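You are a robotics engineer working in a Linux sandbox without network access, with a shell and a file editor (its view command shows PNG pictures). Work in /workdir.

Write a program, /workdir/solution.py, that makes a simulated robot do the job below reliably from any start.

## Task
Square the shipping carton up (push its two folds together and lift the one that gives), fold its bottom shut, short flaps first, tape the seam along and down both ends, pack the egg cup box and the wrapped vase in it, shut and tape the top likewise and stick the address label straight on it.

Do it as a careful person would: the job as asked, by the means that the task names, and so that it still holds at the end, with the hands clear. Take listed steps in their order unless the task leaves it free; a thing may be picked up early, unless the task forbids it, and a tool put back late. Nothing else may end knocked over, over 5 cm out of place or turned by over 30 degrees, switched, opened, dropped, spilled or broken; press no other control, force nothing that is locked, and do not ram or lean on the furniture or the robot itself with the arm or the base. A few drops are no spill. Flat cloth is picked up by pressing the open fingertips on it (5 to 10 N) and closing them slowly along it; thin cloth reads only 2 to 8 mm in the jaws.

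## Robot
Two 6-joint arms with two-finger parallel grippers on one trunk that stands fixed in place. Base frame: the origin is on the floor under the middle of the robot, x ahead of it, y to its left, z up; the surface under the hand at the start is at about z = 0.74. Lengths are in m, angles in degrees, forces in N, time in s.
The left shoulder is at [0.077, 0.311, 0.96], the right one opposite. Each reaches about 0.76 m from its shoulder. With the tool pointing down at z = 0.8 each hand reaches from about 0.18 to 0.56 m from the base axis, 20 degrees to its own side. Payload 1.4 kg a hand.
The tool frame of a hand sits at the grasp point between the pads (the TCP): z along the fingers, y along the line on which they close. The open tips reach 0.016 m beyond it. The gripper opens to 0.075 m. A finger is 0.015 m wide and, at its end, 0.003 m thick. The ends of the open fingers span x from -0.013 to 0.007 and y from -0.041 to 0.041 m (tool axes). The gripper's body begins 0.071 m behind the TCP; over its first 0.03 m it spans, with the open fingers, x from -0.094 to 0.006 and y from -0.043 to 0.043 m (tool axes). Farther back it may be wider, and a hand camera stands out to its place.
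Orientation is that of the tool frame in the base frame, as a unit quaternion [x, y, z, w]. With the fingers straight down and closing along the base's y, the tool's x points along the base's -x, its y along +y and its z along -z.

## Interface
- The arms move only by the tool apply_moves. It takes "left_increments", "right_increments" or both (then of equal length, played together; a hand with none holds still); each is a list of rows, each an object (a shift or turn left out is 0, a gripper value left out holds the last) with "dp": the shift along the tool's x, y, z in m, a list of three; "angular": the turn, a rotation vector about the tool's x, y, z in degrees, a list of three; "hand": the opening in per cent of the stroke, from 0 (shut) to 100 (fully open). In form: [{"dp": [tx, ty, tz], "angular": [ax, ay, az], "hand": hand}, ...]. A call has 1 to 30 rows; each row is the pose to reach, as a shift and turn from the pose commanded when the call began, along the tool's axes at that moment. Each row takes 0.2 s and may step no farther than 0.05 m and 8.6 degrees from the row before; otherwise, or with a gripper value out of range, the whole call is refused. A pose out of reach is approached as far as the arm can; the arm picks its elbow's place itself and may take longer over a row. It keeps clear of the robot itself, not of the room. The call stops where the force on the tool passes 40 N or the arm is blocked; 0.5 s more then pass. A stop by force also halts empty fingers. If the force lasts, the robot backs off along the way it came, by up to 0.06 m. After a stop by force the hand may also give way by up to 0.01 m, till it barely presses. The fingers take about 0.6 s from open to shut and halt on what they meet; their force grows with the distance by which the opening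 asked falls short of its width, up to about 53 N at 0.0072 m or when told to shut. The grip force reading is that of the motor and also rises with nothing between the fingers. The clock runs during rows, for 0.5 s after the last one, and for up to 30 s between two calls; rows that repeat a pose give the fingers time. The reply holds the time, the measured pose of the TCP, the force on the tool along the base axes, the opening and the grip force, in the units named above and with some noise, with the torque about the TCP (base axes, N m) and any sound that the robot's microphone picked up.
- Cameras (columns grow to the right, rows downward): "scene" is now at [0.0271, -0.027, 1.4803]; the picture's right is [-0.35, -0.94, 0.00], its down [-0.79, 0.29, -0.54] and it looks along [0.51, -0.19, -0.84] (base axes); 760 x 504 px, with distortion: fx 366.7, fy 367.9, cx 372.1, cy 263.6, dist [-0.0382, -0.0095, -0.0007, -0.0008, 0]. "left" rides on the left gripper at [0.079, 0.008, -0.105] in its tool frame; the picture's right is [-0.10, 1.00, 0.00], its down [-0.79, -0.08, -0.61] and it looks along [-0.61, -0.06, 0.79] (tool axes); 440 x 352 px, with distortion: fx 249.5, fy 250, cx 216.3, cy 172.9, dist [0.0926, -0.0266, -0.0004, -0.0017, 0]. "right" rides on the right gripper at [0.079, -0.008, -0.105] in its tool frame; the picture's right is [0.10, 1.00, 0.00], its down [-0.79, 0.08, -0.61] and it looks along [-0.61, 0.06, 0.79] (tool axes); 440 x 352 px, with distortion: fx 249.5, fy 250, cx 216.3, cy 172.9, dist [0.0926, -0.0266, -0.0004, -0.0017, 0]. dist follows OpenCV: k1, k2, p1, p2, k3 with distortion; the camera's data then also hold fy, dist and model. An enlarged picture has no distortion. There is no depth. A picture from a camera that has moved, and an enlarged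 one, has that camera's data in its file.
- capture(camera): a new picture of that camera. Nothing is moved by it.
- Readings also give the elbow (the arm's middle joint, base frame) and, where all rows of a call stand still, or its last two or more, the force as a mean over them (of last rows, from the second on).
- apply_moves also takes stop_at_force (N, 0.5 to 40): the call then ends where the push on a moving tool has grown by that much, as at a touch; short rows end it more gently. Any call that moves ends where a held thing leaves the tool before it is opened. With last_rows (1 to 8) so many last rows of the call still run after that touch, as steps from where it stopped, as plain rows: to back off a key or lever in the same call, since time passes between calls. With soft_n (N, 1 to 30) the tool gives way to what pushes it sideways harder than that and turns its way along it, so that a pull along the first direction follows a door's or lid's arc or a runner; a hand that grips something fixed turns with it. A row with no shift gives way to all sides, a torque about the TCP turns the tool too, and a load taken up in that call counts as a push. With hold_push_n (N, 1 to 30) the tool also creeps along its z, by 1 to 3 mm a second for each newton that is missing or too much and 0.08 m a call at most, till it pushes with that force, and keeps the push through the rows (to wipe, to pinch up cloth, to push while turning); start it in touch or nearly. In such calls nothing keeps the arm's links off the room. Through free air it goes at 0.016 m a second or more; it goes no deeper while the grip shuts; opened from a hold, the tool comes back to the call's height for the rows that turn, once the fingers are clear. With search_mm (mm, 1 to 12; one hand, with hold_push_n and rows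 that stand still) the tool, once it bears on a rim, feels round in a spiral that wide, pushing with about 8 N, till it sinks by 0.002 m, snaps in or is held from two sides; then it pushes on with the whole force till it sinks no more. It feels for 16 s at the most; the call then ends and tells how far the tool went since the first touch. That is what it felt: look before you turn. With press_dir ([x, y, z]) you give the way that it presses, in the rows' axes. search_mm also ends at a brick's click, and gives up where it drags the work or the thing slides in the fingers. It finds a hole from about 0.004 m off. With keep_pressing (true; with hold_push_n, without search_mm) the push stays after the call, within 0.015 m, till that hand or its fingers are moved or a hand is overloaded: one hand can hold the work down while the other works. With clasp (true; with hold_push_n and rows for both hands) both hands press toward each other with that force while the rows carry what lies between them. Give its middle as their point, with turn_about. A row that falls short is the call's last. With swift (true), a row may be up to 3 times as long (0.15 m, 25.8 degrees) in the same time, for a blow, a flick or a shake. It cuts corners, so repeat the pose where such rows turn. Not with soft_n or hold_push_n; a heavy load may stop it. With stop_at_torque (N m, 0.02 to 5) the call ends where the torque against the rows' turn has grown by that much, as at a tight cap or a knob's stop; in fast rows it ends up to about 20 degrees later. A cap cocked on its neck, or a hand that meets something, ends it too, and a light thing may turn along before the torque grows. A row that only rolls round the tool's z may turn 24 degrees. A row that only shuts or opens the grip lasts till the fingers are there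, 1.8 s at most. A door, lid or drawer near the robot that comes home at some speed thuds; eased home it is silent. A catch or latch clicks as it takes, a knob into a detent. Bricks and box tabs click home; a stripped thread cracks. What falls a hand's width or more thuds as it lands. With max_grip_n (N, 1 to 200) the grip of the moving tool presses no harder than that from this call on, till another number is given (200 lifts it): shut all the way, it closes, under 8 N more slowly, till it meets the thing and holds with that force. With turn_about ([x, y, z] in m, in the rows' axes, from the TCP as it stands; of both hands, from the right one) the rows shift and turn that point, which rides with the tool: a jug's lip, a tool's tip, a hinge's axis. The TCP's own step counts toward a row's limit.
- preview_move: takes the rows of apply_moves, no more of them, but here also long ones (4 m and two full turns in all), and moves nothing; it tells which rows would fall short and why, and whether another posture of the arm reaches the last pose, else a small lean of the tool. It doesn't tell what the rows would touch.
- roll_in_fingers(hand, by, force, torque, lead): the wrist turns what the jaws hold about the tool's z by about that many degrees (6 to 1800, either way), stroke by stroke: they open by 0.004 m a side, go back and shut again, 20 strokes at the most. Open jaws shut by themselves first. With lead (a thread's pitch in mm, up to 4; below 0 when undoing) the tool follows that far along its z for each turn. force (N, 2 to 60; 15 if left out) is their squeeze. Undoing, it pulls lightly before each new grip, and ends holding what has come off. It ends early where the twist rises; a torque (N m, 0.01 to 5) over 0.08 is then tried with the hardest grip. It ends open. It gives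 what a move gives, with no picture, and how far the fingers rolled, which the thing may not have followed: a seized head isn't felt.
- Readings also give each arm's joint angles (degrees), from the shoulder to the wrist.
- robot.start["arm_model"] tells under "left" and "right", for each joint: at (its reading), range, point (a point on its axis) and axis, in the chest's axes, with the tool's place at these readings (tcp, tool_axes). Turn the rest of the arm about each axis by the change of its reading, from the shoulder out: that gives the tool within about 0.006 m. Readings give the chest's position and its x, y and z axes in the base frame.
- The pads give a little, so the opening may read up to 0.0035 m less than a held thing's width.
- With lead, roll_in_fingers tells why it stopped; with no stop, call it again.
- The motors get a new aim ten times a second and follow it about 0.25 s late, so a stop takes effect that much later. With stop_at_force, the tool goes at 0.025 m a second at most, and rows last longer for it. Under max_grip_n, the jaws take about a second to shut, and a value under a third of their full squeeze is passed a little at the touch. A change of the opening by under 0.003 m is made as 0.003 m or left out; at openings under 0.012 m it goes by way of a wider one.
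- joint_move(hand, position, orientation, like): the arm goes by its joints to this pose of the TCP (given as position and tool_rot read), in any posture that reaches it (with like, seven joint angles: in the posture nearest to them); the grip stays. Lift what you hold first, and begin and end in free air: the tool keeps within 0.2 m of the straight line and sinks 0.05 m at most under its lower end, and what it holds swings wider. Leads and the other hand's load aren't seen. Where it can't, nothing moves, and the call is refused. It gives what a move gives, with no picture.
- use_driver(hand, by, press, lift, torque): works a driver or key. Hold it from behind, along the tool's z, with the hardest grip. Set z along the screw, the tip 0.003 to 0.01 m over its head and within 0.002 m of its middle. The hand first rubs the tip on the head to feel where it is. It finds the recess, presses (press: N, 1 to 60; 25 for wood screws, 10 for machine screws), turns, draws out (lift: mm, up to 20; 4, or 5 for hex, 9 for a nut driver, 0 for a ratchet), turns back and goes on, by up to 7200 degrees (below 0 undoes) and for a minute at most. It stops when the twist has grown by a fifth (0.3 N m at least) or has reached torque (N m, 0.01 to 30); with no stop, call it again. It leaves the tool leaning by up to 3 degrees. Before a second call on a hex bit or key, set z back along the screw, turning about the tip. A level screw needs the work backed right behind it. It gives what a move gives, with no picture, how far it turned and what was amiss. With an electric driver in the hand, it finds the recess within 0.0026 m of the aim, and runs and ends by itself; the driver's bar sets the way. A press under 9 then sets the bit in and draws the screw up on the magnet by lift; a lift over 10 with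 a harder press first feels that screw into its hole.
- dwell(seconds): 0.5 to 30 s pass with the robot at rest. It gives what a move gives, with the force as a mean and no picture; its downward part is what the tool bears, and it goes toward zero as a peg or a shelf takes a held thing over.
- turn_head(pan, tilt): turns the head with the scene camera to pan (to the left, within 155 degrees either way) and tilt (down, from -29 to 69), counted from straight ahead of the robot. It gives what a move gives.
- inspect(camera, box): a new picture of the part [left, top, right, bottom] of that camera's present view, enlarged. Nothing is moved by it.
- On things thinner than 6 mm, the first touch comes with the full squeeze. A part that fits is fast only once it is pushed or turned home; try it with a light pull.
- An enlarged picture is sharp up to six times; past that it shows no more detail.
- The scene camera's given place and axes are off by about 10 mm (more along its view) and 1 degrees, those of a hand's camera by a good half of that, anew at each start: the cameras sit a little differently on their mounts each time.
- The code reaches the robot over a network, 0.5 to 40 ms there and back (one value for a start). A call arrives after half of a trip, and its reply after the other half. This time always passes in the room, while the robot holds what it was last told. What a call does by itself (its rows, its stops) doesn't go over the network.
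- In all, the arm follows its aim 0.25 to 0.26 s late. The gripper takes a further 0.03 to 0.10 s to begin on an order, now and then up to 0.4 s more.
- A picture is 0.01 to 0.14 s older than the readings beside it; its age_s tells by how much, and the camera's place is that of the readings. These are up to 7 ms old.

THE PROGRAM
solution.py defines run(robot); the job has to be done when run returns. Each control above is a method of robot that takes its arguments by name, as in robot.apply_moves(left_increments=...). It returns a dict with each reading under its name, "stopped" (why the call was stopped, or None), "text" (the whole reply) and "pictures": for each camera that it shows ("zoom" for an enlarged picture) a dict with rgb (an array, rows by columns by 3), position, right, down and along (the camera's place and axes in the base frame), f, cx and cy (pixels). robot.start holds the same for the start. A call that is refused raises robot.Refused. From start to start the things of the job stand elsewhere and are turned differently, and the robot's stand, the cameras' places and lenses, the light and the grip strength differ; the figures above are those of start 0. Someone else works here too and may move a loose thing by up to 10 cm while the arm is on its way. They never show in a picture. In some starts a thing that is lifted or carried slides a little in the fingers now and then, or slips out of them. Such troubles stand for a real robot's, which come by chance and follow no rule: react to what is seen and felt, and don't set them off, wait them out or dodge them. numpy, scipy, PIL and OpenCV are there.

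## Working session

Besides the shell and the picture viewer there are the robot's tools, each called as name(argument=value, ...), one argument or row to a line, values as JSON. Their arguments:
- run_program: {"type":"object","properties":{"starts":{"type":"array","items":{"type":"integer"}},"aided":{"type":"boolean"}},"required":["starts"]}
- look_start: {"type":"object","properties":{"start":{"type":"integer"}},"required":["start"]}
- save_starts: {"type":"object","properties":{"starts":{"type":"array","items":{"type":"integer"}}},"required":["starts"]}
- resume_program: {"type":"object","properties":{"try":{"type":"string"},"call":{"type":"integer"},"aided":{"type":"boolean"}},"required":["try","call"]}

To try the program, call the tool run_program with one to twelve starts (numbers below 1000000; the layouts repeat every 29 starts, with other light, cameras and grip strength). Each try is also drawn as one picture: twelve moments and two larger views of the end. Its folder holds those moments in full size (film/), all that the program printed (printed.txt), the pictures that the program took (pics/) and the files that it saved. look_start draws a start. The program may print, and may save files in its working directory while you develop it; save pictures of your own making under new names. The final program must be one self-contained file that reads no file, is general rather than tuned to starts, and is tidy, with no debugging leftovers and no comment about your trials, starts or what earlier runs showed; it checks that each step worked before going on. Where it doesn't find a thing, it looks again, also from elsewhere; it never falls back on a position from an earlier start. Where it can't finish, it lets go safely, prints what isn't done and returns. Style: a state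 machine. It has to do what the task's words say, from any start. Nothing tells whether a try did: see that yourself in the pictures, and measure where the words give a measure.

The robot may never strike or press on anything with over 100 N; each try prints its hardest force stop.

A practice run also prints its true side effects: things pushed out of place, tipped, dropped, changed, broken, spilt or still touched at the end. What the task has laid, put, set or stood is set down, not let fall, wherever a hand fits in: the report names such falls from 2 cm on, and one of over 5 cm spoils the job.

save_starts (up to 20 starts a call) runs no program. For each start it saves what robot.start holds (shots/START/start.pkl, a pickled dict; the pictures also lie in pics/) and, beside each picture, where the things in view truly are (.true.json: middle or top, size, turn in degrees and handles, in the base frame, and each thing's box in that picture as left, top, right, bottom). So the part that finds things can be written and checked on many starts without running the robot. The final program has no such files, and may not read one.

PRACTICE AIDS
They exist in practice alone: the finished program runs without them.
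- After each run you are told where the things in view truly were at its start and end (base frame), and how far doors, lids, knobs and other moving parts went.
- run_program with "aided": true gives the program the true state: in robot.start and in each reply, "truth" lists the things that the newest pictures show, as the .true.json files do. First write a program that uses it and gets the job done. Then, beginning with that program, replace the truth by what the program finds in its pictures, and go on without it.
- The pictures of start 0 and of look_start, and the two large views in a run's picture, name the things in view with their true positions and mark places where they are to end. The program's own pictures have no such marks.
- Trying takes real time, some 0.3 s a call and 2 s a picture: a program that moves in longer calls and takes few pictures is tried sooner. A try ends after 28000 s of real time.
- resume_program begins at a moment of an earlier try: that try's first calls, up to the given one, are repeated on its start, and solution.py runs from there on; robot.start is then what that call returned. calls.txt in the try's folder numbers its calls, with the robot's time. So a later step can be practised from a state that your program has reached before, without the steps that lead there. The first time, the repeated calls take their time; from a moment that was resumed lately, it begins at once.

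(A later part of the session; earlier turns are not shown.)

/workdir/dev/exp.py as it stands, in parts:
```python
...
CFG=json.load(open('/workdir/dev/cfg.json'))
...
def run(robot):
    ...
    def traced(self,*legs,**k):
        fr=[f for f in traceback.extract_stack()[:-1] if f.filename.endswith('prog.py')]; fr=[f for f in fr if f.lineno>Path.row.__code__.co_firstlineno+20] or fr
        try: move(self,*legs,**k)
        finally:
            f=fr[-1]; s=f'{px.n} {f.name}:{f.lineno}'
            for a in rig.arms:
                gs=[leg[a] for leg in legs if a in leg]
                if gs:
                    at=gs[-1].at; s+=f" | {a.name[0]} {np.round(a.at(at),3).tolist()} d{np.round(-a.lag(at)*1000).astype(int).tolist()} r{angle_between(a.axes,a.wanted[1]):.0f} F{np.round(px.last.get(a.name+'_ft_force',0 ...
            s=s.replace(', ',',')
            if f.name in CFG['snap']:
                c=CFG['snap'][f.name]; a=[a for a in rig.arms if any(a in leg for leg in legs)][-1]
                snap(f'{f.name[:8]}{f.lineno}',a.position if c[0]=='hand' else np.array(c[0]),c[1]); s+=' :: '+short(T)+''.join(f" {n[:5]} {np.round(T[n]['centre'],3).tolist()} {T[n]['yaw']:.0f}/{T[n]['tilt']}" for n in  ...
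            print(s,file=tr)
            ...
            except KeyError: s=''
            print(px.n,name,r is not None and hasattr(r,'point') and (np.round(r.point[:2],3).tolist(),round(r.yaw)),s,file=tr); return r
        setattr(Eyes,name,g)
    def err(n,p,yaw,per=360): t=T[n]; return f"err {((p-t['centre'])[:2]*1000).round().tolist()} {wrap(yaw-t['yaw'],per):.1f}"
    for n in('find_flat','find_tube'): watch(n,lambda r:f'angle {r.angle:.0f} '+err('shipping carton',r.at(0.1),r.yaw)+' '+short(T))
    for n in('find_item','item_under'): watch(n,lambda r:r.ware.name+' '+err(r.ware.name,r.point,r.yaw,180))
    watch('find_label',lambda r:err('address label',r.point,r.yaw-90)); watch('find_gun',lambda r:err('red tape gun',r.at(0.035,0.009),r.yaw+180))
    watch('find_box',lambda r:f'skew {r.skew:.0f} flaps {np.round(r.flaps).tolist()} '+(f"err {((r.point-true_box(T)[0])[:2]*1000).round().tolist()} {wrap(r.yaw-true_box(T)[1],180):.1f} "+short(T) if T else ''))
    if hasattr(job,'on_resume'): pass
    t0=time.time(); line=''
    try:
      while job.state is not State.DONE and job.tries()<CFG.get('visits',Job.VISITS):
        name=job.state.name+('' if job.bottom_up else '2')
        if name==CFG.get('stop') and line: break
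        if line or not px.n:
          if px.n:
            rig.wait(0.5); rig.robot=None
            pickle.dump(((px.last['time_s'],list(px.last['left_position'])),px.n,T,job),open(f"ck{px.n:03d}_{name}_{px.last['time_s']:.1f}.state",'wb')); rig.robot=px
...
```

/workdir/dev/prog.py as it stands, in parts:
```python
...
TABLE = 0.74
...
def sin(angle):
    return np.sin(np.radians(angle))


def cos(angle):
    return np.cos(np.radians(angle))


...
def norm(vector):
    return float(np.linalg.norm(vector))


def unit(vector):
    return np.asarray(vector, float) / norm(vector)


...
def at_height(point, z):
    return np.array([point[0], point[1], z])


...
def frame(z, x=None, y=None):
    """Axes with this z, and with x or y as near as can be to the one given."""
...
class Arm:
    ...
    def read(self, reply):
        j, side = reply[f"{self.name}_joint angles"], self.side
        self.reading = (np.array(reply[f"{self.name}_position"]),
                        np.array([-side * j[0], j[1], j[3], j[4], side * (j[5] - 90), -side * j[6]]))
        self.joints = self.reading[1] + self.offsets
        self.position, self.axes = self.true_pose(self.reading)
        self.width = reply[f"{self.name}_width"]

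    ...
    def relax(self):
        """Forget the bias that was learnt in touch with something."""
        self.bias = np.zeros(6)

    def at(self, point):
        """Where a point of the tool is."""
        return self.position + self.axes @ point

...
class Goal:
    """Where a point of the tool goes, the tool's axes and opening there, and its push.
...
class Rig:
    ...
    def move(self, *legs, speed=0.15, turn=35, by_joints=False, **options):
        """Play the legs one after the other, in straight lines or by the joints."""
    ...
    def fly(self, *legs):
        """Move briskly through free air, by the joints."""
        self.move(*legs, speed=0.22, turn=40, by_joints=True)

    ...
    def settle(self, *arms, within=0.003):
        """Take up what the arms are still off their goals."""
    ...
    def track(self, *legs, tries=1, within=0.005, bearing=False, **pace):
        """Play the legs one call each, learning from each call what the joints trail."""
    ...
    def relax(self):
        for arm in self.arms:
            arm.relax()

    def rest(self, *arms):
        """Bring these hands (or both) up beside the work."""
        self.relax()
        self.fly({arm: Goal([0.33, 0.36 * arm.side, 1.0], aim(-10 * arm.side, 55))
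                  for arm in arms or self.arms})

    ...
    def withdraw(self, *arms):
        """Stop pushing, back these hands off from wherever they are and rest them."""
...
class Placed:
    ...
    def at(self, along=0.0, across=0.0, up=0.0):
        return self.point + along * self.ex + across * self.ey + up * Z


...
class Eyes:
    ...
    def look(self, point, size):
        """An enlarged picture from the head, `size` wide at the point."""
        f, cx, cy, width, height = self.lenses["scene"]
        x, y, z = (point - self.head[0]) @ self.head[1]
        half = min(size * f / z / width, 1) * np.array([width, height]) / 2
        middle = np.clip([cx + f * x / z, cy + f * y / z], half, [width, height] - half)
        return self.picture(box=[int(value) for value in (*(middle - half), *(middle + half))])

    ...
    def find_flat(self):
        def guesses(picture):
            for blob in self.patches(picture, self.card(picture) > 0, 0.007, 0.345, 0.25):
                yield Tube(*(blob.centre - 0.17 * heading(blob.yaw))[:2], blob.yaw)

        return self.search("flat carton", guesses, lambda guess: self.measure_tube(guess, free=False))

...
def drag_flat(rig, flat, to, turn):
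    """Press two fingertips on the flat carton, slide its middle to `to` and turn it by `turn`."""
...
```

run_program(
  starts=[8,22],
  aided=true,
)

```text
start 8: the program ran to its end; ended at 122 s after 100 calls; force stops 0; side effects: none; picture: runs/093_start8/film.png
truly, at the start (base frame, m): shipping carton middle [0.502, 0.053, 0.742], turned -82.0 degrees; egg cup box middle [0.553, 0.253, 0.763], turned 0.0 degrees; shipping carton inside top [0.455, 0.047, 0.813], turned -82.0 degrees; wrapped vase middle [0.701, 0.062, 0.762], turned 71.0 degrees; address label middle [0.514, -0.329, 0.815], turned -97.0 degrees; shipping carton left bottom flap middle [0.414, 0.072, 0.748], turned to 0.0 degrees (shut 90.0, open 0.0); shipping carton front bottom flap middle [0.414, 0.042, 0.742], turned to 0.0 degrees (shut 90.0, open 0.0); shipping carton left wall middle [0.498, 0.083, 0.748], turned to 2.0 degrees (shut 90.0, open 0.0); shipping carton back bottom flap middle [0.432, -0.097, 0.751], turned to 0.0 degrees (shut 90.0, open 0.0); shipping carton right bottom flap middle [0.44, -0.126, 0.744], turned to -0.0 degrees (shut 90.0, open 0.0); shipping carton left top flap middle [0.582, 0.094, 0.748], turned to 0.0 degrees (shut 90.0, open 0.0); shipping carton front top flap middle [0.59, 0.065, 0.742], turned to 0.0 degrees (shut 90.0, open 0.0); shipping carton back wall middle [0.52, -0.086, 0.751], turned to 178.0 degrees (shut 90.0, open 0.0); shipping carton back top flap middle [0.608, -0.074, 0.751], turned to 0.0 degrees (shut 90.0, open 0.0); label feeder middle [0.54, -0.333, 0.777], turned -97.0 degrees
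truly, at the end (base frame, m): shipping carton middle [0.502, 0.053, 0.742], turned -82.0 degrees; egg cup box middle [0.31, 0.577, 0.763], turned 40.0 degrees; shipping carton inside top [0.455, 0.047, 0.813], turned -82.0 degrees; wrapped vase middle [0.703, 0.061, 0.762], turned 71.0 degrees; address label middle [0.514, -0.329, 0.815], turned -97.0 degrees; label feeder middle [0.54, -0.333, 0.777], turned -97.0 degrees; shipping carton right bottom flap middle [0.44, -0.126, 0.744], turned to -0.0 degrees (shut 90.0, open 0.0); shipping carton back bottom flap middle [0.432, -0.097, 0.751], turned to 0.0 degrees (shut 90.0, open 0.0); shipping carton left bottom flap middle [0.414, 0.072, 0.748], turned to 0.0 degrees (shut 90.0, open 0.0); shipping carton right wall middle [0.524, -0.116, 0.744], turned to 2.0 degrees (shut 90.0, open 0.0); shipping carton left wall middle [0.498, 0.083, 0.748], turned to 2.0 degrees (shut 90.0, open 0.0); shipping carton back wall middle [0.52, -0.086, 0.751], turned to 178.0 degrees (shut 90.0, open 0.0); shipping carton front bottom flap middle [0.414, 0.042, 0.742], turned to 0.0 degrees (shut 90.0, open 0.0); shipping carton left top flap middle [0.582, 0.094, 0.748], turned to 0.0 degrees (shut 90.0, open 0.0)
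truly, parts that move: shipping carton left bottom flap turns from 90 (shut) to 0 (open) degrees: 0 at the start, 0 to 0 on the way, 0 at the end; shipping carton front bottom flap turns from 90 (shut) to 0 (open) degrees: 0 at the start, 0 to 0 on the way, 0 at the end; shipping carton left wall turns from 90 (shut) to 0 (open) degrees: 2 at the start, 2 to 2 on the way, 2 at the end; shipping carton back bottom flap turns from 90 (shut) to 0 (open) degrees: 0 at the start, 0 to 0 on the way, 0 at the end; shipping carton right bottom flap turns from 90 (shut) to 0 (open) degrees: -0 at the start, -0 to -0 on the way, -0 at the end; shipping carton left top flap turns from 90 (shut) to 0 (open) degrees: 0 at the start, 0 to 0 on the way, 0 at the end; shipping carton front top flap turns from 90 (shut) to 0 (open) degrees: 0 at the start, 0 to 0 on the way, 0 at the end; shipping carton back wall turns from 90 (shut) to 0 (open) degrees: 178 at the start, 178 to 178 on the way, 178 at the end
Trouble while trying to move the wares out of the way: the fingers landed on the wrapped vase.
Trouble while trying to move the wares out of the way: the move was stopped: stopped in row 4 (left hand): the held thing left the tool; the commanded pose is now the measured one.
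 SURVEY@0 CLEAR@39 CLEAR@60 CLEAR@81 -> CLEAR 98 164s lw=2 front [0.502, 0.053, 0.742] -82/0

start 22: the program ran to its end; ended at 269 s after 259 calls; force stops 0; side effects: none; picture: runs/093_start22/film.png
truly, at the start (base frame, m): shipping carton middle [0.437, -0.061, 0.742], turned 23.0 degrees; egg cup box middle [0.514, 0.186, 0.763], turned -20.0 degrees; shipping carton inside top [0.456, -0.105, 0.813], turned 23.0 degrees; wrapped vase middle [0.637, 0.316, 0.762], turned -45.0 degrees; address label middle [0.481, -0.292, 0.815], turned -92.0 degrees; shipping carton left wall middle [0.41, -0.073, 0.748], turned to 2.0 degrees (shut 90.0, open 0.0); shipping carton left bottom flap middle [0.443, -0.151, 0.748], turned to 0.0 degrees (shut 90.0, open 0.0); shipping carton left top flap middle [0.377, 0.006, 0.748], turned to 0.0 degrees (shut 90.0, open 0.0); shipping carton front bottom flap middle [0.472, -0.143, 0.742], turned to 0.0 degrees (shut 90.0, open 0.0); shipping carton front top flap middle [0.403, 0.021, 0.742], turned to 0.0 degrees (shut 90.0, open 0.0); label feeder middle [0.507, -0.293, 0.777], turned -92.0 degrees; shipping carton back top flap middle [0.532, 0.075, 0.751], turned to 0.0 degrees (shut 90.0, open 0.0); shipping carton back wall middle [0.567, -0.007, 0.751], turned to 178.0 degrees (shut 90.0, open 0.0); shipping carton back bottom flap middle [0.601, -0.089, 0.751], turned to 0.0 degrees (shut 90.0, open 0.0)
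truly, at the end (base frame, m): shipping carton middle [0.402, 0.177, 0.742], turned -92.0 degrees; egg cup box middle [0.314, 0.579, 0.763], turned 40.0 degrees; shipping carton inside top [0.354, 0.178, 0.813], turned -92.0 degrees; address label middle [0.481, -0.292, 0.815], turned -92.0 degrees; shipping carton left bottom flap middle [0.318, 0.21, 0.748], turned to 0.1 degrees (shut 90.0, open 0.0); label feeder middle [0.507, -0.293, 0.777], turned -92.0 degrees; shipping carton left wall middle [0.403, 0.207, 0.748], turned to 2.0 degrees (shut 90.0, open 0.0); shipping carton front bottom flap middle [0.313, 0.18, 0.742], turned to 0.2 degrees (shut 90.0, open 0.0); shipping carton left top flap middle [0.487, 0.204, 0.748], turned to 0.2 degrees (shut 90.0, open 0.0); shipping carton front top flap middle [0.49, 0.174, 0.742], turned to 0.1 degrees (shut 90.0, open 0.0); shipping carton back bottom flap middle [0.308, 0.04, 0.75], turned to 0.4 degrees (shut 90.0, open 0.0); shipping carton back wall middle [0.397, 0.037, 0.751], turned to 178.0 degrees (shut 90.0, open 0.0); shipping carton back top flap middle [0.486, 0.034, 0.75], turned to 0.4 degrees (shut 90.0, open 0.0); shipping carton right wall middle [0.396, 0.007, 0.744], turned to 2.0 degrees (shut 90.0, open 0.0)
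truly, parts that move: shipping carton left wall turns from 90 (shut) to 0 (open) degrees: 2 at the start, 2 to 9.9 on the way, 2 at the end; shipping carton left bottom flap turns from 90 (shut) to 0 (open) degrees: 0 at the start, 0 to 0.4 on the way, 0.1 at the end; shipping carton left top flap turns from 90 (shut) to 0 (open) degrees: 0 at the start, 0 to 0.4 on the way, 0.2 at the end; shipping carton front bottom flap turns from 90 (shut) to 0 (open) degrees: 0 at the start, 0 to 0.2 on the way, 0.2 at the end; shipping carton front top flap turns from 90 (shut) to 0 (open) degrees: 0 at the start, 0 to 0.1 on the way, 0.1 at the end; shipping carton back top flap turns from 90 (shut) to 0 (open) degrees: 0 at the start, 0 to 0.7 on the way, 0.4 at the end; shipping carton back wall turns from 90 (shut) to 0 (open) degrees: 178 at the start, 170.1 to 178 on the way, 178 at the end; shipping carton back bottom flap turns from 90 (shut) to 0 (open) degrees: 0 at the start, 0 to 0.6 on the way, 0.4 at the end
 SURVEY@0 CLEAR@39 CLEAR@60 OPEN_UP@84 OPEN_UP@172 OPEN_UP@211 -> OPEN_UP 257 400s lw=2 front [0.402, 0.177, 0.742] -92/0
```

```bash
cd /workdir; sed -i 's/CFG.get(.away.,1)/CFG.get("away",0)/' dev/exp.py; grep -v "calibrate\|rest:\|aside:" runs/093_start8/trace.txt | sed -n '1,8p;24,60p' | cut -c1-170; echo; grep -v "calibrate\|rest:\|aside:\|pick_up\|set_down\|drag_flat" runs/093_start22/trace.txt | head -48 | cut -c1-200
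```

```text
== SURVEY 0
1 survey:1426 | l [0.207,0.561,1.002] d[-3,1,2] r0 F[0,1,1] w75.1 | r [0.208,-0.56,1.003] d[-2,0,3] r1 F[0,0,1] w75.1
4 find_flat ([0.508, 0.142], -82) angle 2 err [20.0, -10.0] 0.2 lw=2 front [0.502, 0.053, 0.742] -82/0
30 survey:1429 | l [0.209,0.559,0.993] d[-1,-1,-7] r1 F[-1,-2,-2] w0.0 | r [0.208,-0.559,0.995] d[-2,1,-5] r1 F[-1,2,-1] w0.0
32 find_flat ([0.487, 0.151], -82) angle 2 err [-2.0, -1.0] -0.2 lw=2 front [0.502, 0.053, 0.742] -82/0
35 find_label ([0.512, -0.333], -8) err [-2.0, -4.0] -0.6
37 find_gun ([0.741, -0.283], -113) err [-5.0, -0.0] -0.6
== CLEAR 39
57 set_down:1181 | l [0.31,0.578,0.869] d[7,3,5] r2 F[0,-1,-1] w75.1
58 item_under ([0.309, 0.58], 40) egg cup box err [-1.0, 3.0] 0.1
== CLEAR 60
61 clear:1438 | l [0.211,0.561,1.01] d[1,1,10] r2 F[1,0,0] w75.1
63 find_item ([0.698, 0.059], 70) wrapped vase err [-3.0, -3.0] -1.2
64 pick_up:1136 | l [0.664,0.063,0.863] d[-4,2,-2] r0 F[-4,1,0] w75.1
65 pick_up:1137 | l [0.661,0.061,0.884] d[3,-1,6] r1 F[-2,1,0] w75.1
66 pick_up:1137 | l [0.659,0.061,0.881] d[1,0,3] r0 F[-2,1,0] w75.1
67 pick_up:1137 | l [0.659,0.061,0.879] d[0,0,1] r0 F[0,0,0] w75.1
68 item_under ([0.7, 0.057], 69) wrapped vase err [-1.0, -5.0] -1.5
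69 pick_up:1149 | l [0.671,0.058,0.803] d[-3,-1,-3] r1 F[0,1,1] w75.1
70 pick_up:1150 | l [0.664,0.059,0.815] d[0,-1,-4] r0 F[2,-1,-1] w75.1
71 pick_up:1150 | l [0.663,0.059,0.813] d[-1,0,-6] r0 F[3,-1,0] w75.1
72 pick_up:1150 | l [0.662,0.06,0.813] d[-1,0,-6] r1 F[2,-1,-1] w75.1
73 pick_up:1151 | l [0.704,0.054,0.79] d[3,-3,20] r2 F[-5,2,0] w75.1
74 recover:1422 | l [0.693,0.055,0.803] d[-1,0,0] r0 F[-1,0,0] w75.1
75 recover:1422 | r [0.209,-0.562,0.998] d[0,0,0] r0 F[0,0,1] w0.0
76 recover:1422 | l [0.674,0.06,0.829] d[-1,3,-7] r1 F[2,-1,-1] w75.1
77 recover:1422 | r [0.202,-0.548,1.034] d[1,-1,1] r1 F[0,0,-1] w0.0
78 recover:1422 | l [0.666,0.06,0.924] d[3,2,-8] r0 F[0,0,-1] w75.1
79 recover:1422 | l [0.329,0.361,1.002] d[-1,1,2] r1 F[0,0,0] w75.1 | r [0.33,-0.361,1.001] d[0,-1,1] r0 F[1,0,1] w0.0
== CLEAR 81
82 clear:1438 | l [0.206,0.56,0.994] d[-4,0,-6] r1 F[-1,0,-1] w75.1
84 find_item ([0.698, 0.059], 70) wrapped vase err [-3.0, -3.0] -1.2
85 pick_up:1136 | l [0.666,0.06,0.865] d[-2,-1,0] r0 F[-5,1,-1] w75.1
86 item_under ([0.702, 0.059], 70) wrapped vase err [1.0, -3.0] -1.4
87 pick_up:1149 | l [0.67,0.062,0.802] d[-5,1,-3] r1 F[-1,0,1] w75.1
88 pick_up:1150 | l [0.666,0.061,0.817] d[0,-1,-1] r1 F[0,0,0] w75.1
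89 pick_up:1151 | l [0.708,0.058,0.78] d[6,-2,10] r2 F[-3,1,1] w75.1
90 pick_up:1154 | l [0.703,0.06,0.77] d[1,0,4] r1 F[-3,1,1] w59.9
91 pick_up:1155 | l [0.694,0.06,0.785] d[2,0,7] r1 F[-4,1,4] w54.9
92 pick_up:1158 | l [0.679,0.065,0.838] d[0,0,0] r0 F[1,-1,0] w27.9
93 recover:1422 | l [0.68,0.065,0.837] d[0,0,0] r0 F[-2,-1,0] w11.9
94 recover:1422 | r [0.33,-0.361,1.0] d[0,-1,0] r0 F[-2,0,1] w0.0
95 recover:1422 | l [0.666,0.063,0.875] d[5,-3,3] r1 F[4,-2,0] w0.0
96 recover:1422 | r [0.315,-0.365,1.035] d[2,-2,0] r1 F[0,0,-1] w0.0
97 recover:1422 | l [0.331,0.36,1.005] d[1,0,5] r2 F[1,0,0] w0.0 | r [0.328,-0.363,0.997] d[-2,-3,-3] r2 F[1,0,1] w0.0

== SURVEY 0
1 survey:1426 | l [0.21,0.557,1.001] d[-1,-3,1] r0 F[0,2,0] w75.0 | r [0.207,-0.559,1.002] d[-3,1,2] r1 F[0,-1,0] w75.0
4 find_flat ([0.348, -0.103], 24) angle 2 err [2.0, -2.0] 0.5 lw=2 front [0.437, -0.061, 0.742] 23/0
30 survey:1429 | l [0.209,0.558,0.995] d[-1,-2,-5] r1 F[0,0,-1] w0.0 | r [0.209,-0.558,0.995] d[-1,2,-5] r1 F[-1,1,-1] w0.0
32 find_flat ([0.344, -0.097], 22) angle 2 err [-1.0, 1.0] -0.9 lw=2 front [0.437, -0.061, 0.742] 23/0
35 find_label ([0.477, -0.292], -3) err [-4.0, -0.0] -1.0
37 find_gun ([0.773, -0.319], -85) err [-7.0, 2.0] -0.2
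== CLEAR 39
40 clear:1438 | l [0.209,0.559,0.996] d[-1,-1,-4] r1 F[0,-2,-2] w0.0
42 find_item ([0.516, 0.187], 160) egg cup box err [2.0, 1.0] 0.4
44 find_item ([0.641, 0.318], 134) wrapped vase err [4.0, 2.0] -0.8
47 item_under ([0.512, 0.192], 161) egg cup box err [-2.0, 6.0] 0.8
58 item_under ([0.309, 0.581], 40) egg cup box err [-5.0, 2.0] 0.0
== CLEAR 60
61 clear:1438 | l [0.209,0.56,1.007] d[-1,0,7] r1 F[1,0,2] w75.0
63 find_item ([0.641, 0.318], 134) wrapped vase err [4.0, 2.0] -0.6
67 item_under ([0.626, 0.329], 134) wrapped vase err [-11.0, 13.0] -1.3
70 item_under ([0.635, 0.321], 135) wrapped vase err [-2.0, 5.0] -0.5
82 item_under ([0.422, 0.493], 40) wrapped vase err [-4.0, 1.0] 0.4
== OPEN_UP 84
85 open_up:1451 | l [0.333,0.362,1.007] d[3,2,7] r2 F[1,0,0] w75.0 | r [0.33,-0.36,1.002] d[0,0,2] r0 F[1,-1,2] w0.0
87 find_flat ([0.344, -0.098], 22) angle 2 err [-0.0, 1.0] -0.7 lw=2 front [0.437, -0.061, 0.742] 23/0
100 find_flat ([0.26, 0.011], 23) angle 2 err [-0.0, 1.0] -0.2 lw=2 front [0.352, 0.048, 0.742] 23/0
114 find_flat ([0.259, 0.124], -18) angle 2 err [0.0, -0.0] 0.4 lw=2 front [0.354, 0.094, 0.742] -18/0
126 find_flat ([0.326, 0.219], -57) angle 2 err [-1.0, 0.0] 0.8 lw=2 front [0.381, 0.135, 0.742] -58/0
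138 find_flat ([0.407, 0.245], -87) angle 2 err [-1.0, 0.0] 0.2 lw=2 front [0.413, 0.145, 0.742] -87/0
139 pop_open:1271 | l [0.401,0.276,0.798] d[-4,2,-2] r1 F[-2,-1,0] w0.0 | r [0.423,-0.12,0.806] d[-4,1,-3] r1 F[-2,0,0] w0.0 :: lw=2 front [0.413, 0.145, 0.742] -87/0
141 pop_open:1272 | l [0.4,0.26,0.754] d[-6,0,-1] r1 F[0,1,0] w0.0 | r [0.421,-0.112,0.761] d[-6,-2,-3] r1 F[1,-1,0] w0.0 :: lw=2 front [0.413, 0.145, 0.742] -87/0
143 pop_open:1273 | l [0.407,0.268,0.768] d[2,1,-1] r1 F[-2,0,1] w0.0 | r [0.426,-0.117,0.768] d[1,0,-2] r0 F[0,0,0] w0.0 :: lw=2 front [0.413, 0.145, 0.742] -87/0
145 pop_open:1274 | l [0.408,0.261,0.739] d[2,2,-1] r1 F[-1,1,8] w0.0 | r [0.431,-0.109,0.752] d[4,1,3] r1 F[0,0,4] w0.0 :: lw=2 front [0.413, 0.145, 0.742] -87/0
147 pop_open:1276 | r [0.429,-0.116,0.758] d[4,1,3] r1 F[0,1,4] w0.0 :: lw=2 front [0.413, 0.145, 0.742] -87/0
149 pop_open:1276 | r [0.429,-0.117,0.758] d[4,1,3] r1 F[0,0,4] w0.0 :: lw=2 front [0.413, 0.145, 0.742] -87/0
151 pop_open:1276 | r [0.428,-0.116,0.758] d[3,1,2] r1 F[-1,0,4] w0.0 :: lw=2 front [0.413, 0.145, 0.742] -87/0
153 pop_open:1278 | r [0.43,-0.106,0.751] d[5,-24,1] r4 F[-2,-6,8] w0.0 :: lw=2 front [0.413, 0.145, 0.742] -87/0
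155 pop_open:1279 | l [0.409,0.261,0.739] d[3,-2,-1] r1 F[-2,5,9] w0.0 | r [0.425,-0.076,0.752] d[0,6,3] r0 F[1,-5,2] w0.0 :: lw=2 front [0.411, 0.159, 0.742] -88/0
157 pop_open:1280 | l [0.409,0.261,0.74] d[3,-2,0] r0 F[-1,4,7] w0.0 | r [0.413,-0.075,0.768] d[-11,2,-14] r3 F[2,-4,-1] w0.0 :: lw=2 front [0.407, 0.159, 0.746] -89/2
159 pop_open:1283 | l [0.41,0.26,0.741] d[4,-3,1] r1 F[-1,16,8] w0.0 | r [0.41,-0.067,0.768] d[-14,10,-13] r5 F[-2,-21,1] w0.0 :: lw=2 front [0.4, 0.162, 0.747] -88/3
161 pop_open:1284 | l [0.411,0.263,0.74] d[5,0,0] r1 F[0,7,8] w0.0 | r [0.41,-0.062,0.82] d[-13,-21,-22] r6 F[3,-9,2] w0.0 :: lw=2 front [0.399, 0.164, 0.762] -89/11
163 pop_open:1293 | l [0.411,0.266,0.739] d[5,3,-1] r1 F[-2,-1,8] w0.0 | r [0.415,-0.077,0.752] d[-10,5,0] r3 F[-4,-1,5] w0.0 :: lw=2 front [0.4, 0.162, 0.742] -88/0
165 pop_open:1294 | l [0.406,0.312,0.781] d[3,1,-3] r1 F[0,1,-1] w0.0 | r [0.415,-0.124,0.768] d[-10,0,-11] r3 F[3,0,-1] w0.0 :: lw=2 front [0.4, 0.162, 0.742] -88/0
167 pop_open:1296 | l [0.409,0.343,0.862] d[7,2,-2] r2 F[0,0,-1] w0.0 | r [0.418,-0.123,0.819] d[-7,1,-10] r2 F[0,-1,-1] w0.0 :: lw=2 front [0.4, 0.162, 0.742] -88/0
169 pop_open:1297 | l [0.328,0.359,1.004] d[-2,-1,4] r0 F[0,0,2] w0.0 | r [0.331,-0.36,1.006] d[1,0,6] r1 F[1,0,2] w0.0 :: lw=2 front [0.4, 0.162, 0.742] -88/0
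== OPEN_UP 172
173 open_up:1451 | l [0.33,0.361,1.002] d[0,1,2] r1 F[1,0,0] w0.0 | r [0.329,-0.359,1.003] d[-1,1,3] r1 F[0,0,1] w0.0
175 find_flat ([0.396, 0.262], -88) angle 2 err [-0.0, 0.0] 0.4 lw=2 front [0.4, 0.162, 0.742] -88/0
176 pop_open:1271 | l [0.39,0.292,0.799] d[-5,1,-1] r1 F[-2,0,0] w0.0 | r [0.407,-0.103,0.806] d[-5,0,-3] r1 F[-2,0,0] w0.0 :: lw=2 front [0.4, 0.162, 0.742] -88/0
178 pop_open:1272 | l [0.389,0.276,0.754] d[-7,0,-1] r1 F[0,0,1] w0.0 | r [0.404,-0.095,0.761] d[-7,-1,-3] r2 F[0,0,0] w0.0 :: lw=2 front [0.4, 0.162, 0.742] -88/0
180 pop_open:1273 | l [0.397,0.284,0.767] d[3,1,-3] r1 F[2,0,0] w0.0 | r [0.411,-0.1,0.769] d[1,0,-1] r0 F[0,0,0] w0.0 :: lw=2 front [0.4, 0.162, 0.742] -88/0
```

```bash
cd /workdir; grep "pop_open:12[78]" runs/093_start22/trace.txt | tail -n +12 | grep -v ":127[1236]" | cut -c1-200; rm -f tmp/c.png; python3 - <<'EOF'
import cv2,glob,numpy as np
fs=[glob.glob(f'/workdir/runs/093_start22/s{n}_*')[0] for n in(156,160,162)]
cv2.imwrite('/workdir/tmp/c.png',np.hstack([cv2.resize(cv2.imread(f),None,fx=0.7,fy=0.7) for f in fs]))
EOF
cut -c1-170 runs/088_start0/printed.txt | head -24; ls -d runs/08[5-8]*
```

```text
161 pop_open:1284 | l [0.411,0.263,0.74] d[5,0,0] r1 F[0,7,8] w0.0 | r [0.41,-0.062,0.82] d[-13,-21,-22] r6 F[3,-9,2] w0.0 :: lw=2 front [0.399, 0.164, 0.762] -89/11
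184 pop_open:1274 | l [0.397,0.277,0.74] d[2,1,0] r1 F[0,2,9] w0.0 | r [0.413,-0.093,0.752] d[3,1,3] r1 F[0,0,3] w0.0 :: lw=2 front [0.4, 0.162, 0.742] -88/0
192 pop_open:1278 | r [0.412,-0.089,0.751] d[2,-23,2] r4 F[-3,-5,10] w0.0 :: lw=2 front [0.4, 0.162, 0.742] -88/0
194 pop_open:1279 | l [0.397,0.276,0.74] d[2,-3,0] r1 F[-1,2,8] w0.0 | r [0.412,-0.087,0.752] d[3,-21,2] r4 F[0,-10,11] w0.0 :: lw=2 front [0.4, 0.162, 0.742] -88/0
196 pop_open:1280 | l [0.397,0.276,0.74] d[2,-3,0] r1 F[-1,4,8] w0.0 | r [0.407,-0.061,0.768] d[-3,0,-13] r1 F[2,-4,-1] w0.0 :: lw=2 front [0.398, 0.174, 0.747] -89/2
198 pop_open:1283 | l [0.396,0.272,0.741] d[1,-7,1] r1 F[-1,15,8] w0.0 | r [0.406,-0.054,0.769] d[-3,7,-12] r3 F[-1,-21,1] w0.0 :: lw=2 front [0.398, 0.174, 0.747] -89/3
200 pop_open:1284 | l [0.397,0.275,0.74] d[2,-4,0] r1 F[-2,6,7] w0.0 | r [0.405,-0.049,0.821] d[-3,-24,-22] r5 F[3,-10,2] w0.0 :: lw=2 front [0.397, 0.176, 0.762] -89/11
231 pop_open:1274 | l [0.42,0.272,0.739] d[9,3,-1] r2 F[-3,2,9] w0.0 | r [0.418,-0.098,0.752] d[5,3,3] r1 F[0,0,0] w0.0 :: lw=2 front [0.412, 0.155, 0.742] -90/0
239 pop_open:1278 | r [0.417,-0.095,0.751] d[4,-24,2] r4 F[-1,-7,8] w0.0 :: lw=2 front [0.412, 0.155, 0.742] -90/0
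241 pop_open:1279 | l [0.419,0.271,0.74] d[8,-3,0] r2 F[0,1,7] w0.0 | r [0.414,-0.072,0.753] d[1,-1,3] r1 F[1,0,0] w0.0 :: lw=2 front [0.412, 0.167, 0.742] -91/0
243 pop_open:1280 | l [0.419,0.272,0.74] d[8,-3,0] r2 F[-1,2,8] w0.0 | r [0.4,-0.064,0.768] d[-13,2,-13] r4 F[2,-4,-1] w0.0 :: lw=2 front [0.407, 0.171, 0.746] -93/2
245 pop_open:1283 | l [0.422,0.272,0.741] d[11,-3,1] r3 F[0,16,7] w0.0 | r [0.391,-0.054,0.771] d[-22,13,-10] r6 F[-3,-20,2] w0.0 :: lw=9 front [0.399, 0.175, 0.742] -93/0
247 pop_open:1284 | l [0.422,0.277,0.74] d[12,2,0] r3 F[0,9,10] w0.0 | r [0.397,-0.046,0.822] d[-16,-16,-20] r6 F[2,-9,2] w0.0 :: lw=9 front [0.401, 0.179, 0.757] -92/9
runs/085_start0
runs/086_start0
runs/087_start8
runs/088_start26cut: runs/088_start0/printed.txt: No such file or directory
```

View /workdir/tmp/c.png

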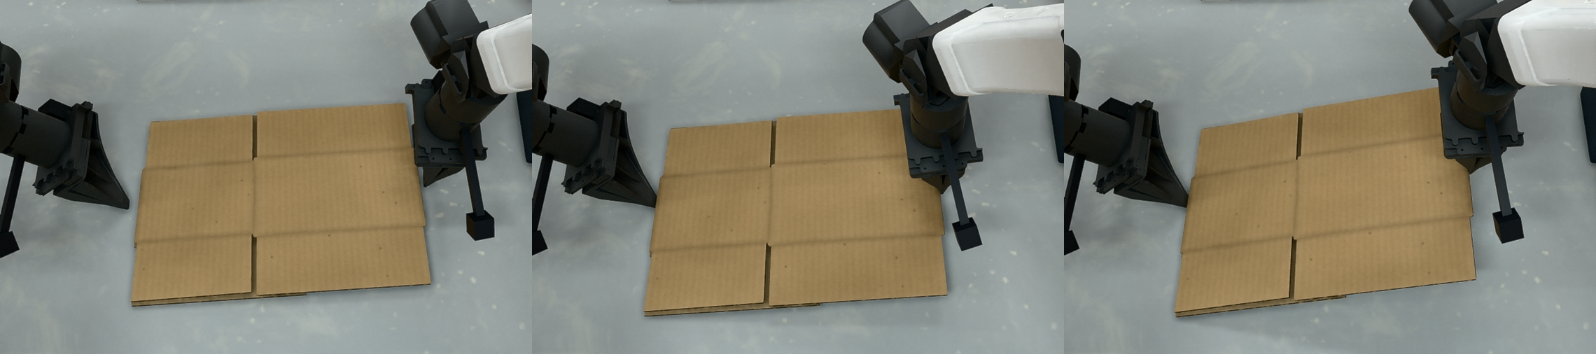

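```bash
cd /workdir; python3 - <<'EOF'
p='/workdir/dev/exp.py'; s=open(p).read()
s=s.replace("    if hasattr(job,'on_resume'): pass\n","    if CFG.get('script'):\n        exec(open('/workdir/dev/'+CFG['script']).read(),dict(globals(),**locals())); return\n")
open(p,'w').write(s)
EOF
cat > dev/x_pop.py <<'EOF'
left,right=rig.arms; flat=eyes.find_flat()
edge=np.array([0,0.003,0.016]); TOPL=np.array([0,-0.003,0.016])
def trial(pl,pr,h):
    global flat
    def stop(point,push=(0,0,0)): return Goal(point,frame(cos(pl)*flat.ex-sin(pl)*Z,x=-flat.ey),0,push,edge)
    def pusher(point,push=(0,0,0)): return Goal(point,frame(-cos(pr)*flat.ex-sin(pr)*Z,x=-flat.ey),0,push,edge)
    low,high=flat.at(-0.016),flat.at(0.356,0,0.006*cos(pr)); rig.relax()
    rig.fly({left:stop(low+0.025*Z),right:pusher(high+0.025*Z)}); rig.settle(left,right)
    rig.move({left:stop(low),right:pusher(high)},{left:stop(low,-8*Z),right:pusher(high,-3*Z)},speed=0.03)
    z0=right.at(edge)[2]-0.006*cos(pr); low=flat.at((left.at(edge)-flat.point)@flat.ex)
    rig.move({right:pusher(at_height(high,z0+0.014))},speed=0.03)
    C=at_height(low+0.348*flat.ex,z0+h)
    rig.track({right:pusher(at_height(high,z0+h))},{right:pusher(C)},speed=0.03); rig.settle(right,within=0.001)
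    hh=right.at(edge)[2]-z0
    def both(f,up):
        d=unit(0.34*flat.ex+(up+0.005)*Z)
        return {left:stop(low-0.002*flat.ex,0.85*f*d*(1,1,0)-8*Z),right:pusher(C+up*Z,-f*d)}
    rig.move(both(5,0)); h2=right.at(edge)[2]-z0; gap=norm(right.at(edge)-left.at(edge))
    rig.move(both(6,0.03),speed=0.04); res=None
    for f in(9,12,15,18,21):
        rig.move(both(f,0.03)); eyes.look(flat.centre,0.5)
        if T['shipping carton left wall']['now']>3.5: res=f; break
    print(f'L{pl} R{pr} h{h*1000:.0f} z0 {z0:.4f} got {hh*1000:.1f} {h2*1000:.1f} gap {gap:.4f} up {(right.at(edge)[2]-z0)*1000:.0f} pop',res,right.at(edge)[0].round(3),T['shipping carton']['tilt'],T['shipping carton left wall']['now'])
    rig.move(both(4,0.03),both(3,0),both(0,0),speed=0.05)
    rig.move({left:stop(low-0.015*flat.ex+0.03*Z),right:pusher(C+0.02*flat.ex+0.01*Z)},{right:pusher(C+0.02*flat.ex+0.03*Z)})
    flat=eyes.find_flat()
    if flat.point[1]>0.29 or abs(flat.yaw+90)>7:
        rig.rest(); drag_flat(rig,flat,np.array([0.41,0.07,TABLE]),-90-flat.yaw); flat=eyes.find_flat()
for c in [(44,65,0.009),(44,65,0.007),(44,65,0.011),(44,65,0.005),(50,65,0.009),(56,65,0.009),(36,65,0.009),(44,55,0.009),(44,55,0.011),(62,65,0.009)]:
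    try: trial(*c)
    except Trouble as e: print(c,e); rig.withdraw(left,right); flat=eyes.find_flat()
EOF
echo '{"snap":{},"script":"x_pop.py"}' > dev/cfg.json; ls runs/093_start22/ck*
```

```text
runs/093_start22/ck039_CLEAR_46.6.state
runs/093_start22/ck060_CLEAR_70.7.state
runs/093_start22/ck084_OPEN_UP_97.4.state
runs/093_start22/ck172_OPEN_UP_194.5.state
runs/093_start22/ck211_OPEN_UP_224.7.state
```

resume_program(
  try="093_start22",
  call=172,
  aided=true,
)

```text
start 22: the program crashed; ended at 201 s after 6 calls; force stops 0; side effects: none; picture: runs/094_start22/film.png
truly, at the start (base frame, m): shipping carton middle [0.437, -0.061, 0.742], turned 23.0 degrees; egg cup box middle [0.514, 0.186, 0.763], turned -20.0 degrees; shipping carton inside top [0.456, -0.105, 0.813], turned 23.0 degrees; wrapped vase middle [0.637, 0.316, 0.762], turned -45.0 degrees; address label middle [0.481, -0.292, 0.815], turned -92.0 degrees; shipping carton left wall middle [0.41, -0.073, 0.748], turned to 2.0 degrees (shut 90.0, open 0.0); shipping carton left bottom flap middle [0.443, -0.151, 0.748], turned to 0.0 degrees (shut 90.0, open 0.0); shipping carton left top flap middle [0.377, 0.006, 0.748], turned to 0.0 degrees (shut 90.0, open 0.0); shipping carton front bottom flap middle [0.472, -0.143, 0.742], turned to 0.0 degrees (shut 90.0, open 0.0); shipping carton front top flap middle [0.403, 0.021, 0.742], turned to 0.0 degrees (shut 90.0, open 0.0); label feeder middle [0.507, -0.293, 0.777], turned -92.0 degrees; shipping carton back top flap middle [0.532, 0.075, 0.751], turned to 0.0 degrees (shut 90.0, open 0.0); shipping carton back wall middle [0.567, -0.007, 0.751], turned to 178.0 degrees (shut 90.0, open 0.0); shipping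 carton back bottom flap middle [0.601, -0.089, 0.751], turned to 0.0 degrees (shut 90.0, open 0.0)
truly, at the end (base frame, m): shipping carton middle [0.4, 0.162, 0.742], turned -88.0 degrees; egg cup box middle [0.314, 0.579, 0.763], turned 40.0 degrees; shipping carton inside top [0.353, 0.16, 0.813], turned -88.0 degrees; wrapped vase middle [0.426, 0.492, 0.762], turned 40.0 degrees; address label middle [0.481, -0.292, 0.815], turned -92.0 degrees; shipping carton right wall middle [0.406, -0.009, 0.744], turned to 2.0 degrees (shut 90.0, open 0.0); shipping carton left wall middle [0.399, 0.192, 0.748], turned to 2.0 degrees (shut 90.0, open 0.0); shipping carton back wall middle [0.405, 0.022, 0.751], turned to 178.0 degrees (shut 90.0, open 0.0); shipping carton left top flap middle [0.484, 0.195, 0.748], turned to 0.3 degrees (shut 90.0, open 0.0); shipping carton right bottom flap middle [0.321, -0.011, 0.744], turned to -0.0 degrees (shut 90.0, open 0.0); shipping carton left bottom flap middle [0.315, 0.189, 0.748], turned to 0.3 degrees (shut 90.0, open 0.0); shipping carton back top flap middle [0.494, 0.025, 0.75], turned to 0.4 degrees (shut 90.0, open 0.0); shipping carton front top flap middle [0.489, 0.165, 0.742], turned to 0.1 degrees (shut 90.0, open 0.0); shipping carton back bottom flap middle [0.316, 0.019, 0.75], turned to 0.5 degrees (shut 90.0, open 0.0); shipping carton front bottom flap middle [0.312, 0.159, 0.742], turned to 0.1 degrees (shut 90.0, open 0.0); label feeder middle [0.507, -0.293, 0.777], turned -92.0 degrees
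truly, parts that move: shipping carton left wall turns from 90 (shut) to 0 (open) degrees: 2 at the start, 2 to 2 on the way, 2 at the end; shipping carton left bottom flap turns from 90 (shut) to 0 (open) degrees: 0 at the start, 0 to 0.4 on the way, 0.3 at the end; shipping carton left top flap turns from 90 (shut) to 0 (open) degrees: 0 at the start, 0 to 0.4 on the way, 0.3 at the end; shipping carton front bottom flap turns from 90 (shut) to 0 (open) degrees: 0 at the start, 0 to 0.1 on the way, 0.1 at the end; shipping carton front top flap turns from 90 (shut) to 0 (open) degrees: 0 at the start, 0 to 0.1 on the way, 0.1 at the end; shipping carton back top flap turns from 90 (shut) to 0 (open) degrees: 0 at the start, 0 to 0.7 on the way, 0.4 at the end; shipping carton back wall turns from 90 (shut) to 0 (open) degrees: 178 at the start, 178 to 178 on the way, 178 at the end; shipping carton back bottom flap turns from 90 (shut) to 0 (open) degrees: 0 at the start, 0 to 0.6 on the way, 0.5 at the end
resumed 093_start22/ck172_OPEN_UP_194.5.state
Traceback (most recent call last):
  File "solution.py", line 5, in run
    exp.run(robot)
    ~~~~~~~^^^^^^^
  File "/workdir/dev/exp.py", line 61, in run
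    exec(open('/workdir/dev/'+CFG['script']).read(),dict(globals(),**locals())); return
    ~~~~^^^^^^^^^^^^^^^^^^^^^^^^^^^^^^^^^^^^^^^^^^^^^^^^^^^^^^^^^^^^^^^^^^^^^^^
  File "<string>", line 30, in <module>
  File "<string>", line 9, in trial
  File "/workdir/dev/exp.py", line 36, in traced
    f=fr[-1]; s=f'{px.n} {f.name}:{f.lineno}'
      ~~^^^^
IndexError: list index out of range
```

```bash
cd /workdir; sed -i "s/f.filename.endswith('prog.py')\]; fr=/f.filename.endswith(('prog.py','<string>'))]; fr=/; s/if f.lineno>Path.row.__code__.co_firstlineno+20\] or fr/if f.filename=='<string>' or f.lineno>Path.row.__code__.co_firstlineno+20] or fr/" dev/exp.py; python3 - <<'EOF'
p='/workdir/dev/exp.py'; s=open(p).read()
s=s.replace("        exec(open('/workdir/dev/'+CFG['script']).read(),dict(globals(),**locals())); return\n","        env=dict(globals(),**locals())\n        try: exec(open('/workdir/dev/'+CFG['script']).read(),env)\n        except Exception: print(''.join(traceback.format_exc().splitlines(True)[-7:]))\n        return\n")
open(p,'w').write(s)
EOF
grep -n "fr=" dev/exp.py | cut -c1-260
```

```text
33:        fr=[f for f in traceback.extract_stack()[:-1] if f.filename.endswith(('prog.py','<string>'))]; fr=[f for f in fr if f.filename=='<string>' or f.lineno>Path.row.__code__.co_firstlineno+20] or fr
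```

resume_program(
  try="093_start22",
  call=172,
  aided=true,
)

```text
start 22: the program ran to its end; ended at 434 s after 274 calls; force stops 0; side effects: none; picture: runs/095_start22/film.png
truly, at the start (base frame, m): shipping carton middle [0.437, -0.061, 0.742], turned 23.0 degrees; egg cup box middle [0.514, 0.186, 0.763], turned -20.0 degrees; shipping carton inside top [0.456, -0.105, 0.813], turned 23.0 degrees; wrapped vase middle [0.637, 0.316, 0.762], turned -45.0 degrees; address label middle [0.481, -0.292, 0.815], turned -92.0 degrees; shipping carton left wall middle [0.41, -0.073, 0.748], turned to 2.0 degrees (shut 90.0, open 0.0); shipping carton left bottom flap middle [0.443, -0.151, 0.748], turned to 0.0 degrees (shut 90.0, open 0.0); shipping carton left top flap middle [0.377, 0.006, 0.748], turned to 0.0 degrees (shut 90.0, open 0.0); shipping carton front bottom flap middle [0.472, -0.143, 0.742], turned to 0.0 degrees (shut 90.0, open 0.0); shipping carton front top flap middle [0.403, 0.021, 0.742], turned to 0.0 degrees (shut 90.0, open 0.0); label feeder middle [0.507, -0.293, 0.777], turned -92.0 degrees; shipping carton back top flap middle [0.532, 0.075, 0.751], turned to 0.0 degrees (shut 90.0, open 0.0); shipping carton back wall middle [0.567, -0.007, 0.751], turned to 178.0 degrees (shut 90.0, open 0.0); shipping carton back bottom flap middle [0.601, -0.089, 0.751], turned to 0.0 degrees (shut 90.0, open 0.0)
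truly, at the end (base frame, m): shipping carton middle [0.428, 0.137, 0.742], turned -95.0 degrees; egg cup box middle [0.314, 0.579, 0.763], turned 40.0 degrees; shipping carton inside top [0.381, 0.141, 0.813], turned -95.0 degrees; wrapped vase middle [0.426, 0.492, 0.762], turned 40.0 degrees; address label middle [0.481, -0.292, 0.815], turned -92.0 degrees; label feeder middle [0.507, -0.293, 0.777], turned -92.0 degrees; shipping carton left bottom flap middle [0.346, 0.174, 0.748], turned to -0.1 degrees (shut 90.0, open 0.0); shipping carton left wall middle [0.431, 0.167, 0.748], turned to 2.0 degrees (shut 90.0, open 0.0); shipping carton front bottom flap middle [0.34, 0.145, 0.742], turned to 0.3 degrees (shut 90.0, open 0.0); shipping carton left top flap middle [0.515, 0.159, 0.748], turned to 0.2 degrees (shut 90.0, open 0.0); shipping carton front top flap middle [0.517, 0.129, 0.742], turned to 0.1 degrees (shut 90.0, open 0.0); shipping carton right wall middle [0.413, -0.033, 0.744], turned to 2.0 degrees (shut 90.0, open 0.0); shipping carton back bottom flap middle [0.327, 0.005, 0.75], turned to 0.4 degrees (shut 90.0, open 0.0); shipping carton right top flap middle [0.498, -0.04, 0.744], turned to 0.0 degrees (shut 90.0, open 0.0); shipping carton back wall middle [0.416, -0.002, 0.751], turned to 178.0 degrees (shut 90.0, open 0.0)
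truly, parts that move: shipping carton left wall turns from 90 (shut) to 0 (open) degrees: 2 at the start, 2 to 12.7 on the way, 2 at the end; shipping carton left bottom flap turns from 90 (shut) to 0 (open) degrees: 0 at the start, -0.1 to 0.3 on the way, -0.1 at the end; shipping carton left top flap turns from 90 (shut) to 0 (open) degrees: 0 at the start, 0 to 0.3 on the way, 0.2 at the end; shipping carton front bottom flap turns from 90 (shut) to 0 (open) degrees: 0 at the start, 0 to 0.4 on the way, 0.3 at the end; shipping carton front top flap turns from 90 (shut) to 0 (open) degrees: 0 at the start, 0 to 0.1 on the way, 0.1 at the end; shipping carton back top flap turns from 90 (shut) to 0 (open) degrees: 0 at the start, 0 to 0.4 on the way, 0.4 at the end; shipping carton back wall turns from 90 (shut) to 0 (open) degrees: 178 at the start, 167.3 to 178 on the way, 178 at the end; shipping carton back bottom flap turns from 90 (shut) to 0 (open) degrees: 0 at the start, 0 to 0.5 on the way, 0.4 at the end
resumed 093_start22/ck172_OPEN_UP_194.5.state
(44, 65, 0.009) the right hand is held off its way
L44 R65 h7 z0 0.7410 got 4.9 6.9 gap 0.3381 up 39 pop None 0.41 5 2.0
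(44, 65, 0.011) the right hand is held off its way
L44 R65 h5 z0 0.7409 got 5.2 6.1 gap 0.3379 up 34 pop None 0.411 4 2.0
(50, 65, 0.009) the right hand is held off its way
L56 R65 h9 z0 0.7407 got 9.1 11.2 gap 0.3393 up 39 pop 18 0.404 2 7.3
L36 R65 h9 z0 0.7407 got 9.1 10.8 gap 0.3393 up 39 pop 18 0.4 0 12.7
L44 R55 h9 z0 0.7421 got 7.2 10.5 gap 0.3401 up 37 pop 18 0.389 2 6.1
L44 R55 h11 z0 0.7416 got 11.5 12.3 gap 0.3396 up 40 pop 18 0.395 4 3.9
L62 R65 h9 z0 0.7412 got 9.7 9.4 gap 0.3397 up 36 pop None 0.395 4 2.5
```

```bash
cd /workdir; cat > dev/x_pop.py <<'EOF'
left,right=rig.arms; flat=eyes.find_flat(); face=np.array([0,0.005,0.008])
def trial(pl,w,F=21):
    global flat
    edge=np.array([0,0.003+w/2,0.016])
    def stop(point,push=(0,0,0)): return Goal(point,frame(cos(pl)*flat.ex-sin(pl)*Z,x=-flat.ey),w,push,edge)
    def pusher(point,lean=16,push=(0,0,0)): return Goal(point,rot(flat.ey,lean)@aim(flat.yaw+90,80),0,push,face)
    low,high=flat.at(-0.016),flat.at(0.356,0,0.012); rig.relax()
    rig.fly({left:stop(low+0.025*Z),right:pusher(high+0.025*Z)}); rig.settle(left,right)
    rig.move({left:stop(low),right:pusher(high)},{left:stop(low,-8*Z),right:pusher(high,16,-2*Z)},speed=0.03)
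    z0=right.at(face)[2]; low=flat.at((left.at(edge)-flat.point)@flat.ex)
    rig.move({right:pusher(at_height(high,z0+0.006))},speed=0.03)
    C=at_height(low+0.345*flat.ex,z0+0.002)
    rig.track({right:pusher(at_height(high,z0+0.002))},{right:pusher(C)},speed=0.03)
    def both(f,up,lean=16):
        d=unit(0.34*flat.ex+(up+0.005)*Z)
        return {left:stop(low-0.002*flat.ex,0.85*f*d*(1,1,0)-8*Z),right:pusher(C+up*Z,lean,-f*d)}
    rig.move(both(5,0)); C=right.at(face); gap=norm(right.at(face)-left.at(edge))
    rig.move(both(6,0.04),speed=0.04); res=[]
    for lean in(16,10,4,-2,-8):
        rig.move(both(F,0.04,lean),turn=10); eyes.look(flat.centre,0.5); res.append((T['shipping carton left wall']['now'],round(norm(right.at(face)-left.at(edge))*1000,1),round(np.degrees(np.arcsin(-right.axes[:,2]@flat.ex)))))
        if res[-1][0]>8: break
    print(f'L{pl} w{w*1000:.0f} z0 {z0:.4f} gap {gap:.4f} up {(right.at(face)[2]-z0)*1000:.0f}',res,right.at(face)[0].round(3))
    rig.move(both(4,0.04),both(3,0),both(0,0),speed=0.05)
    rig.move({left:stop(low-0.015*flat.ex+0.03*Z),right:pusher(C+0.02*flat.ex+0.01*Z)},{right:pusher(C+0.02*flat.ex+0.03*Z)})
    flat=eyes.find_flat()
    if flat.point[1]>0.28 or abs(flat.yaw+90)>6:
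        rig.rest(); drag_flat(rig,flat,np.array([0.41,0.07,TABLE]),-90-flat.yaw); flat=eyes.find_flat()
for c in [(50,0),(43,0),(35,0),(56,0.003),(50,0.003),(43,0.003),(35,0),(43,0)]:
    try: trial(*c)
    except Trouble as e: print(c,e); rig.withdraw(left,right); flat=eyes.find_flat()
EOF
```

```text
(no output)
```

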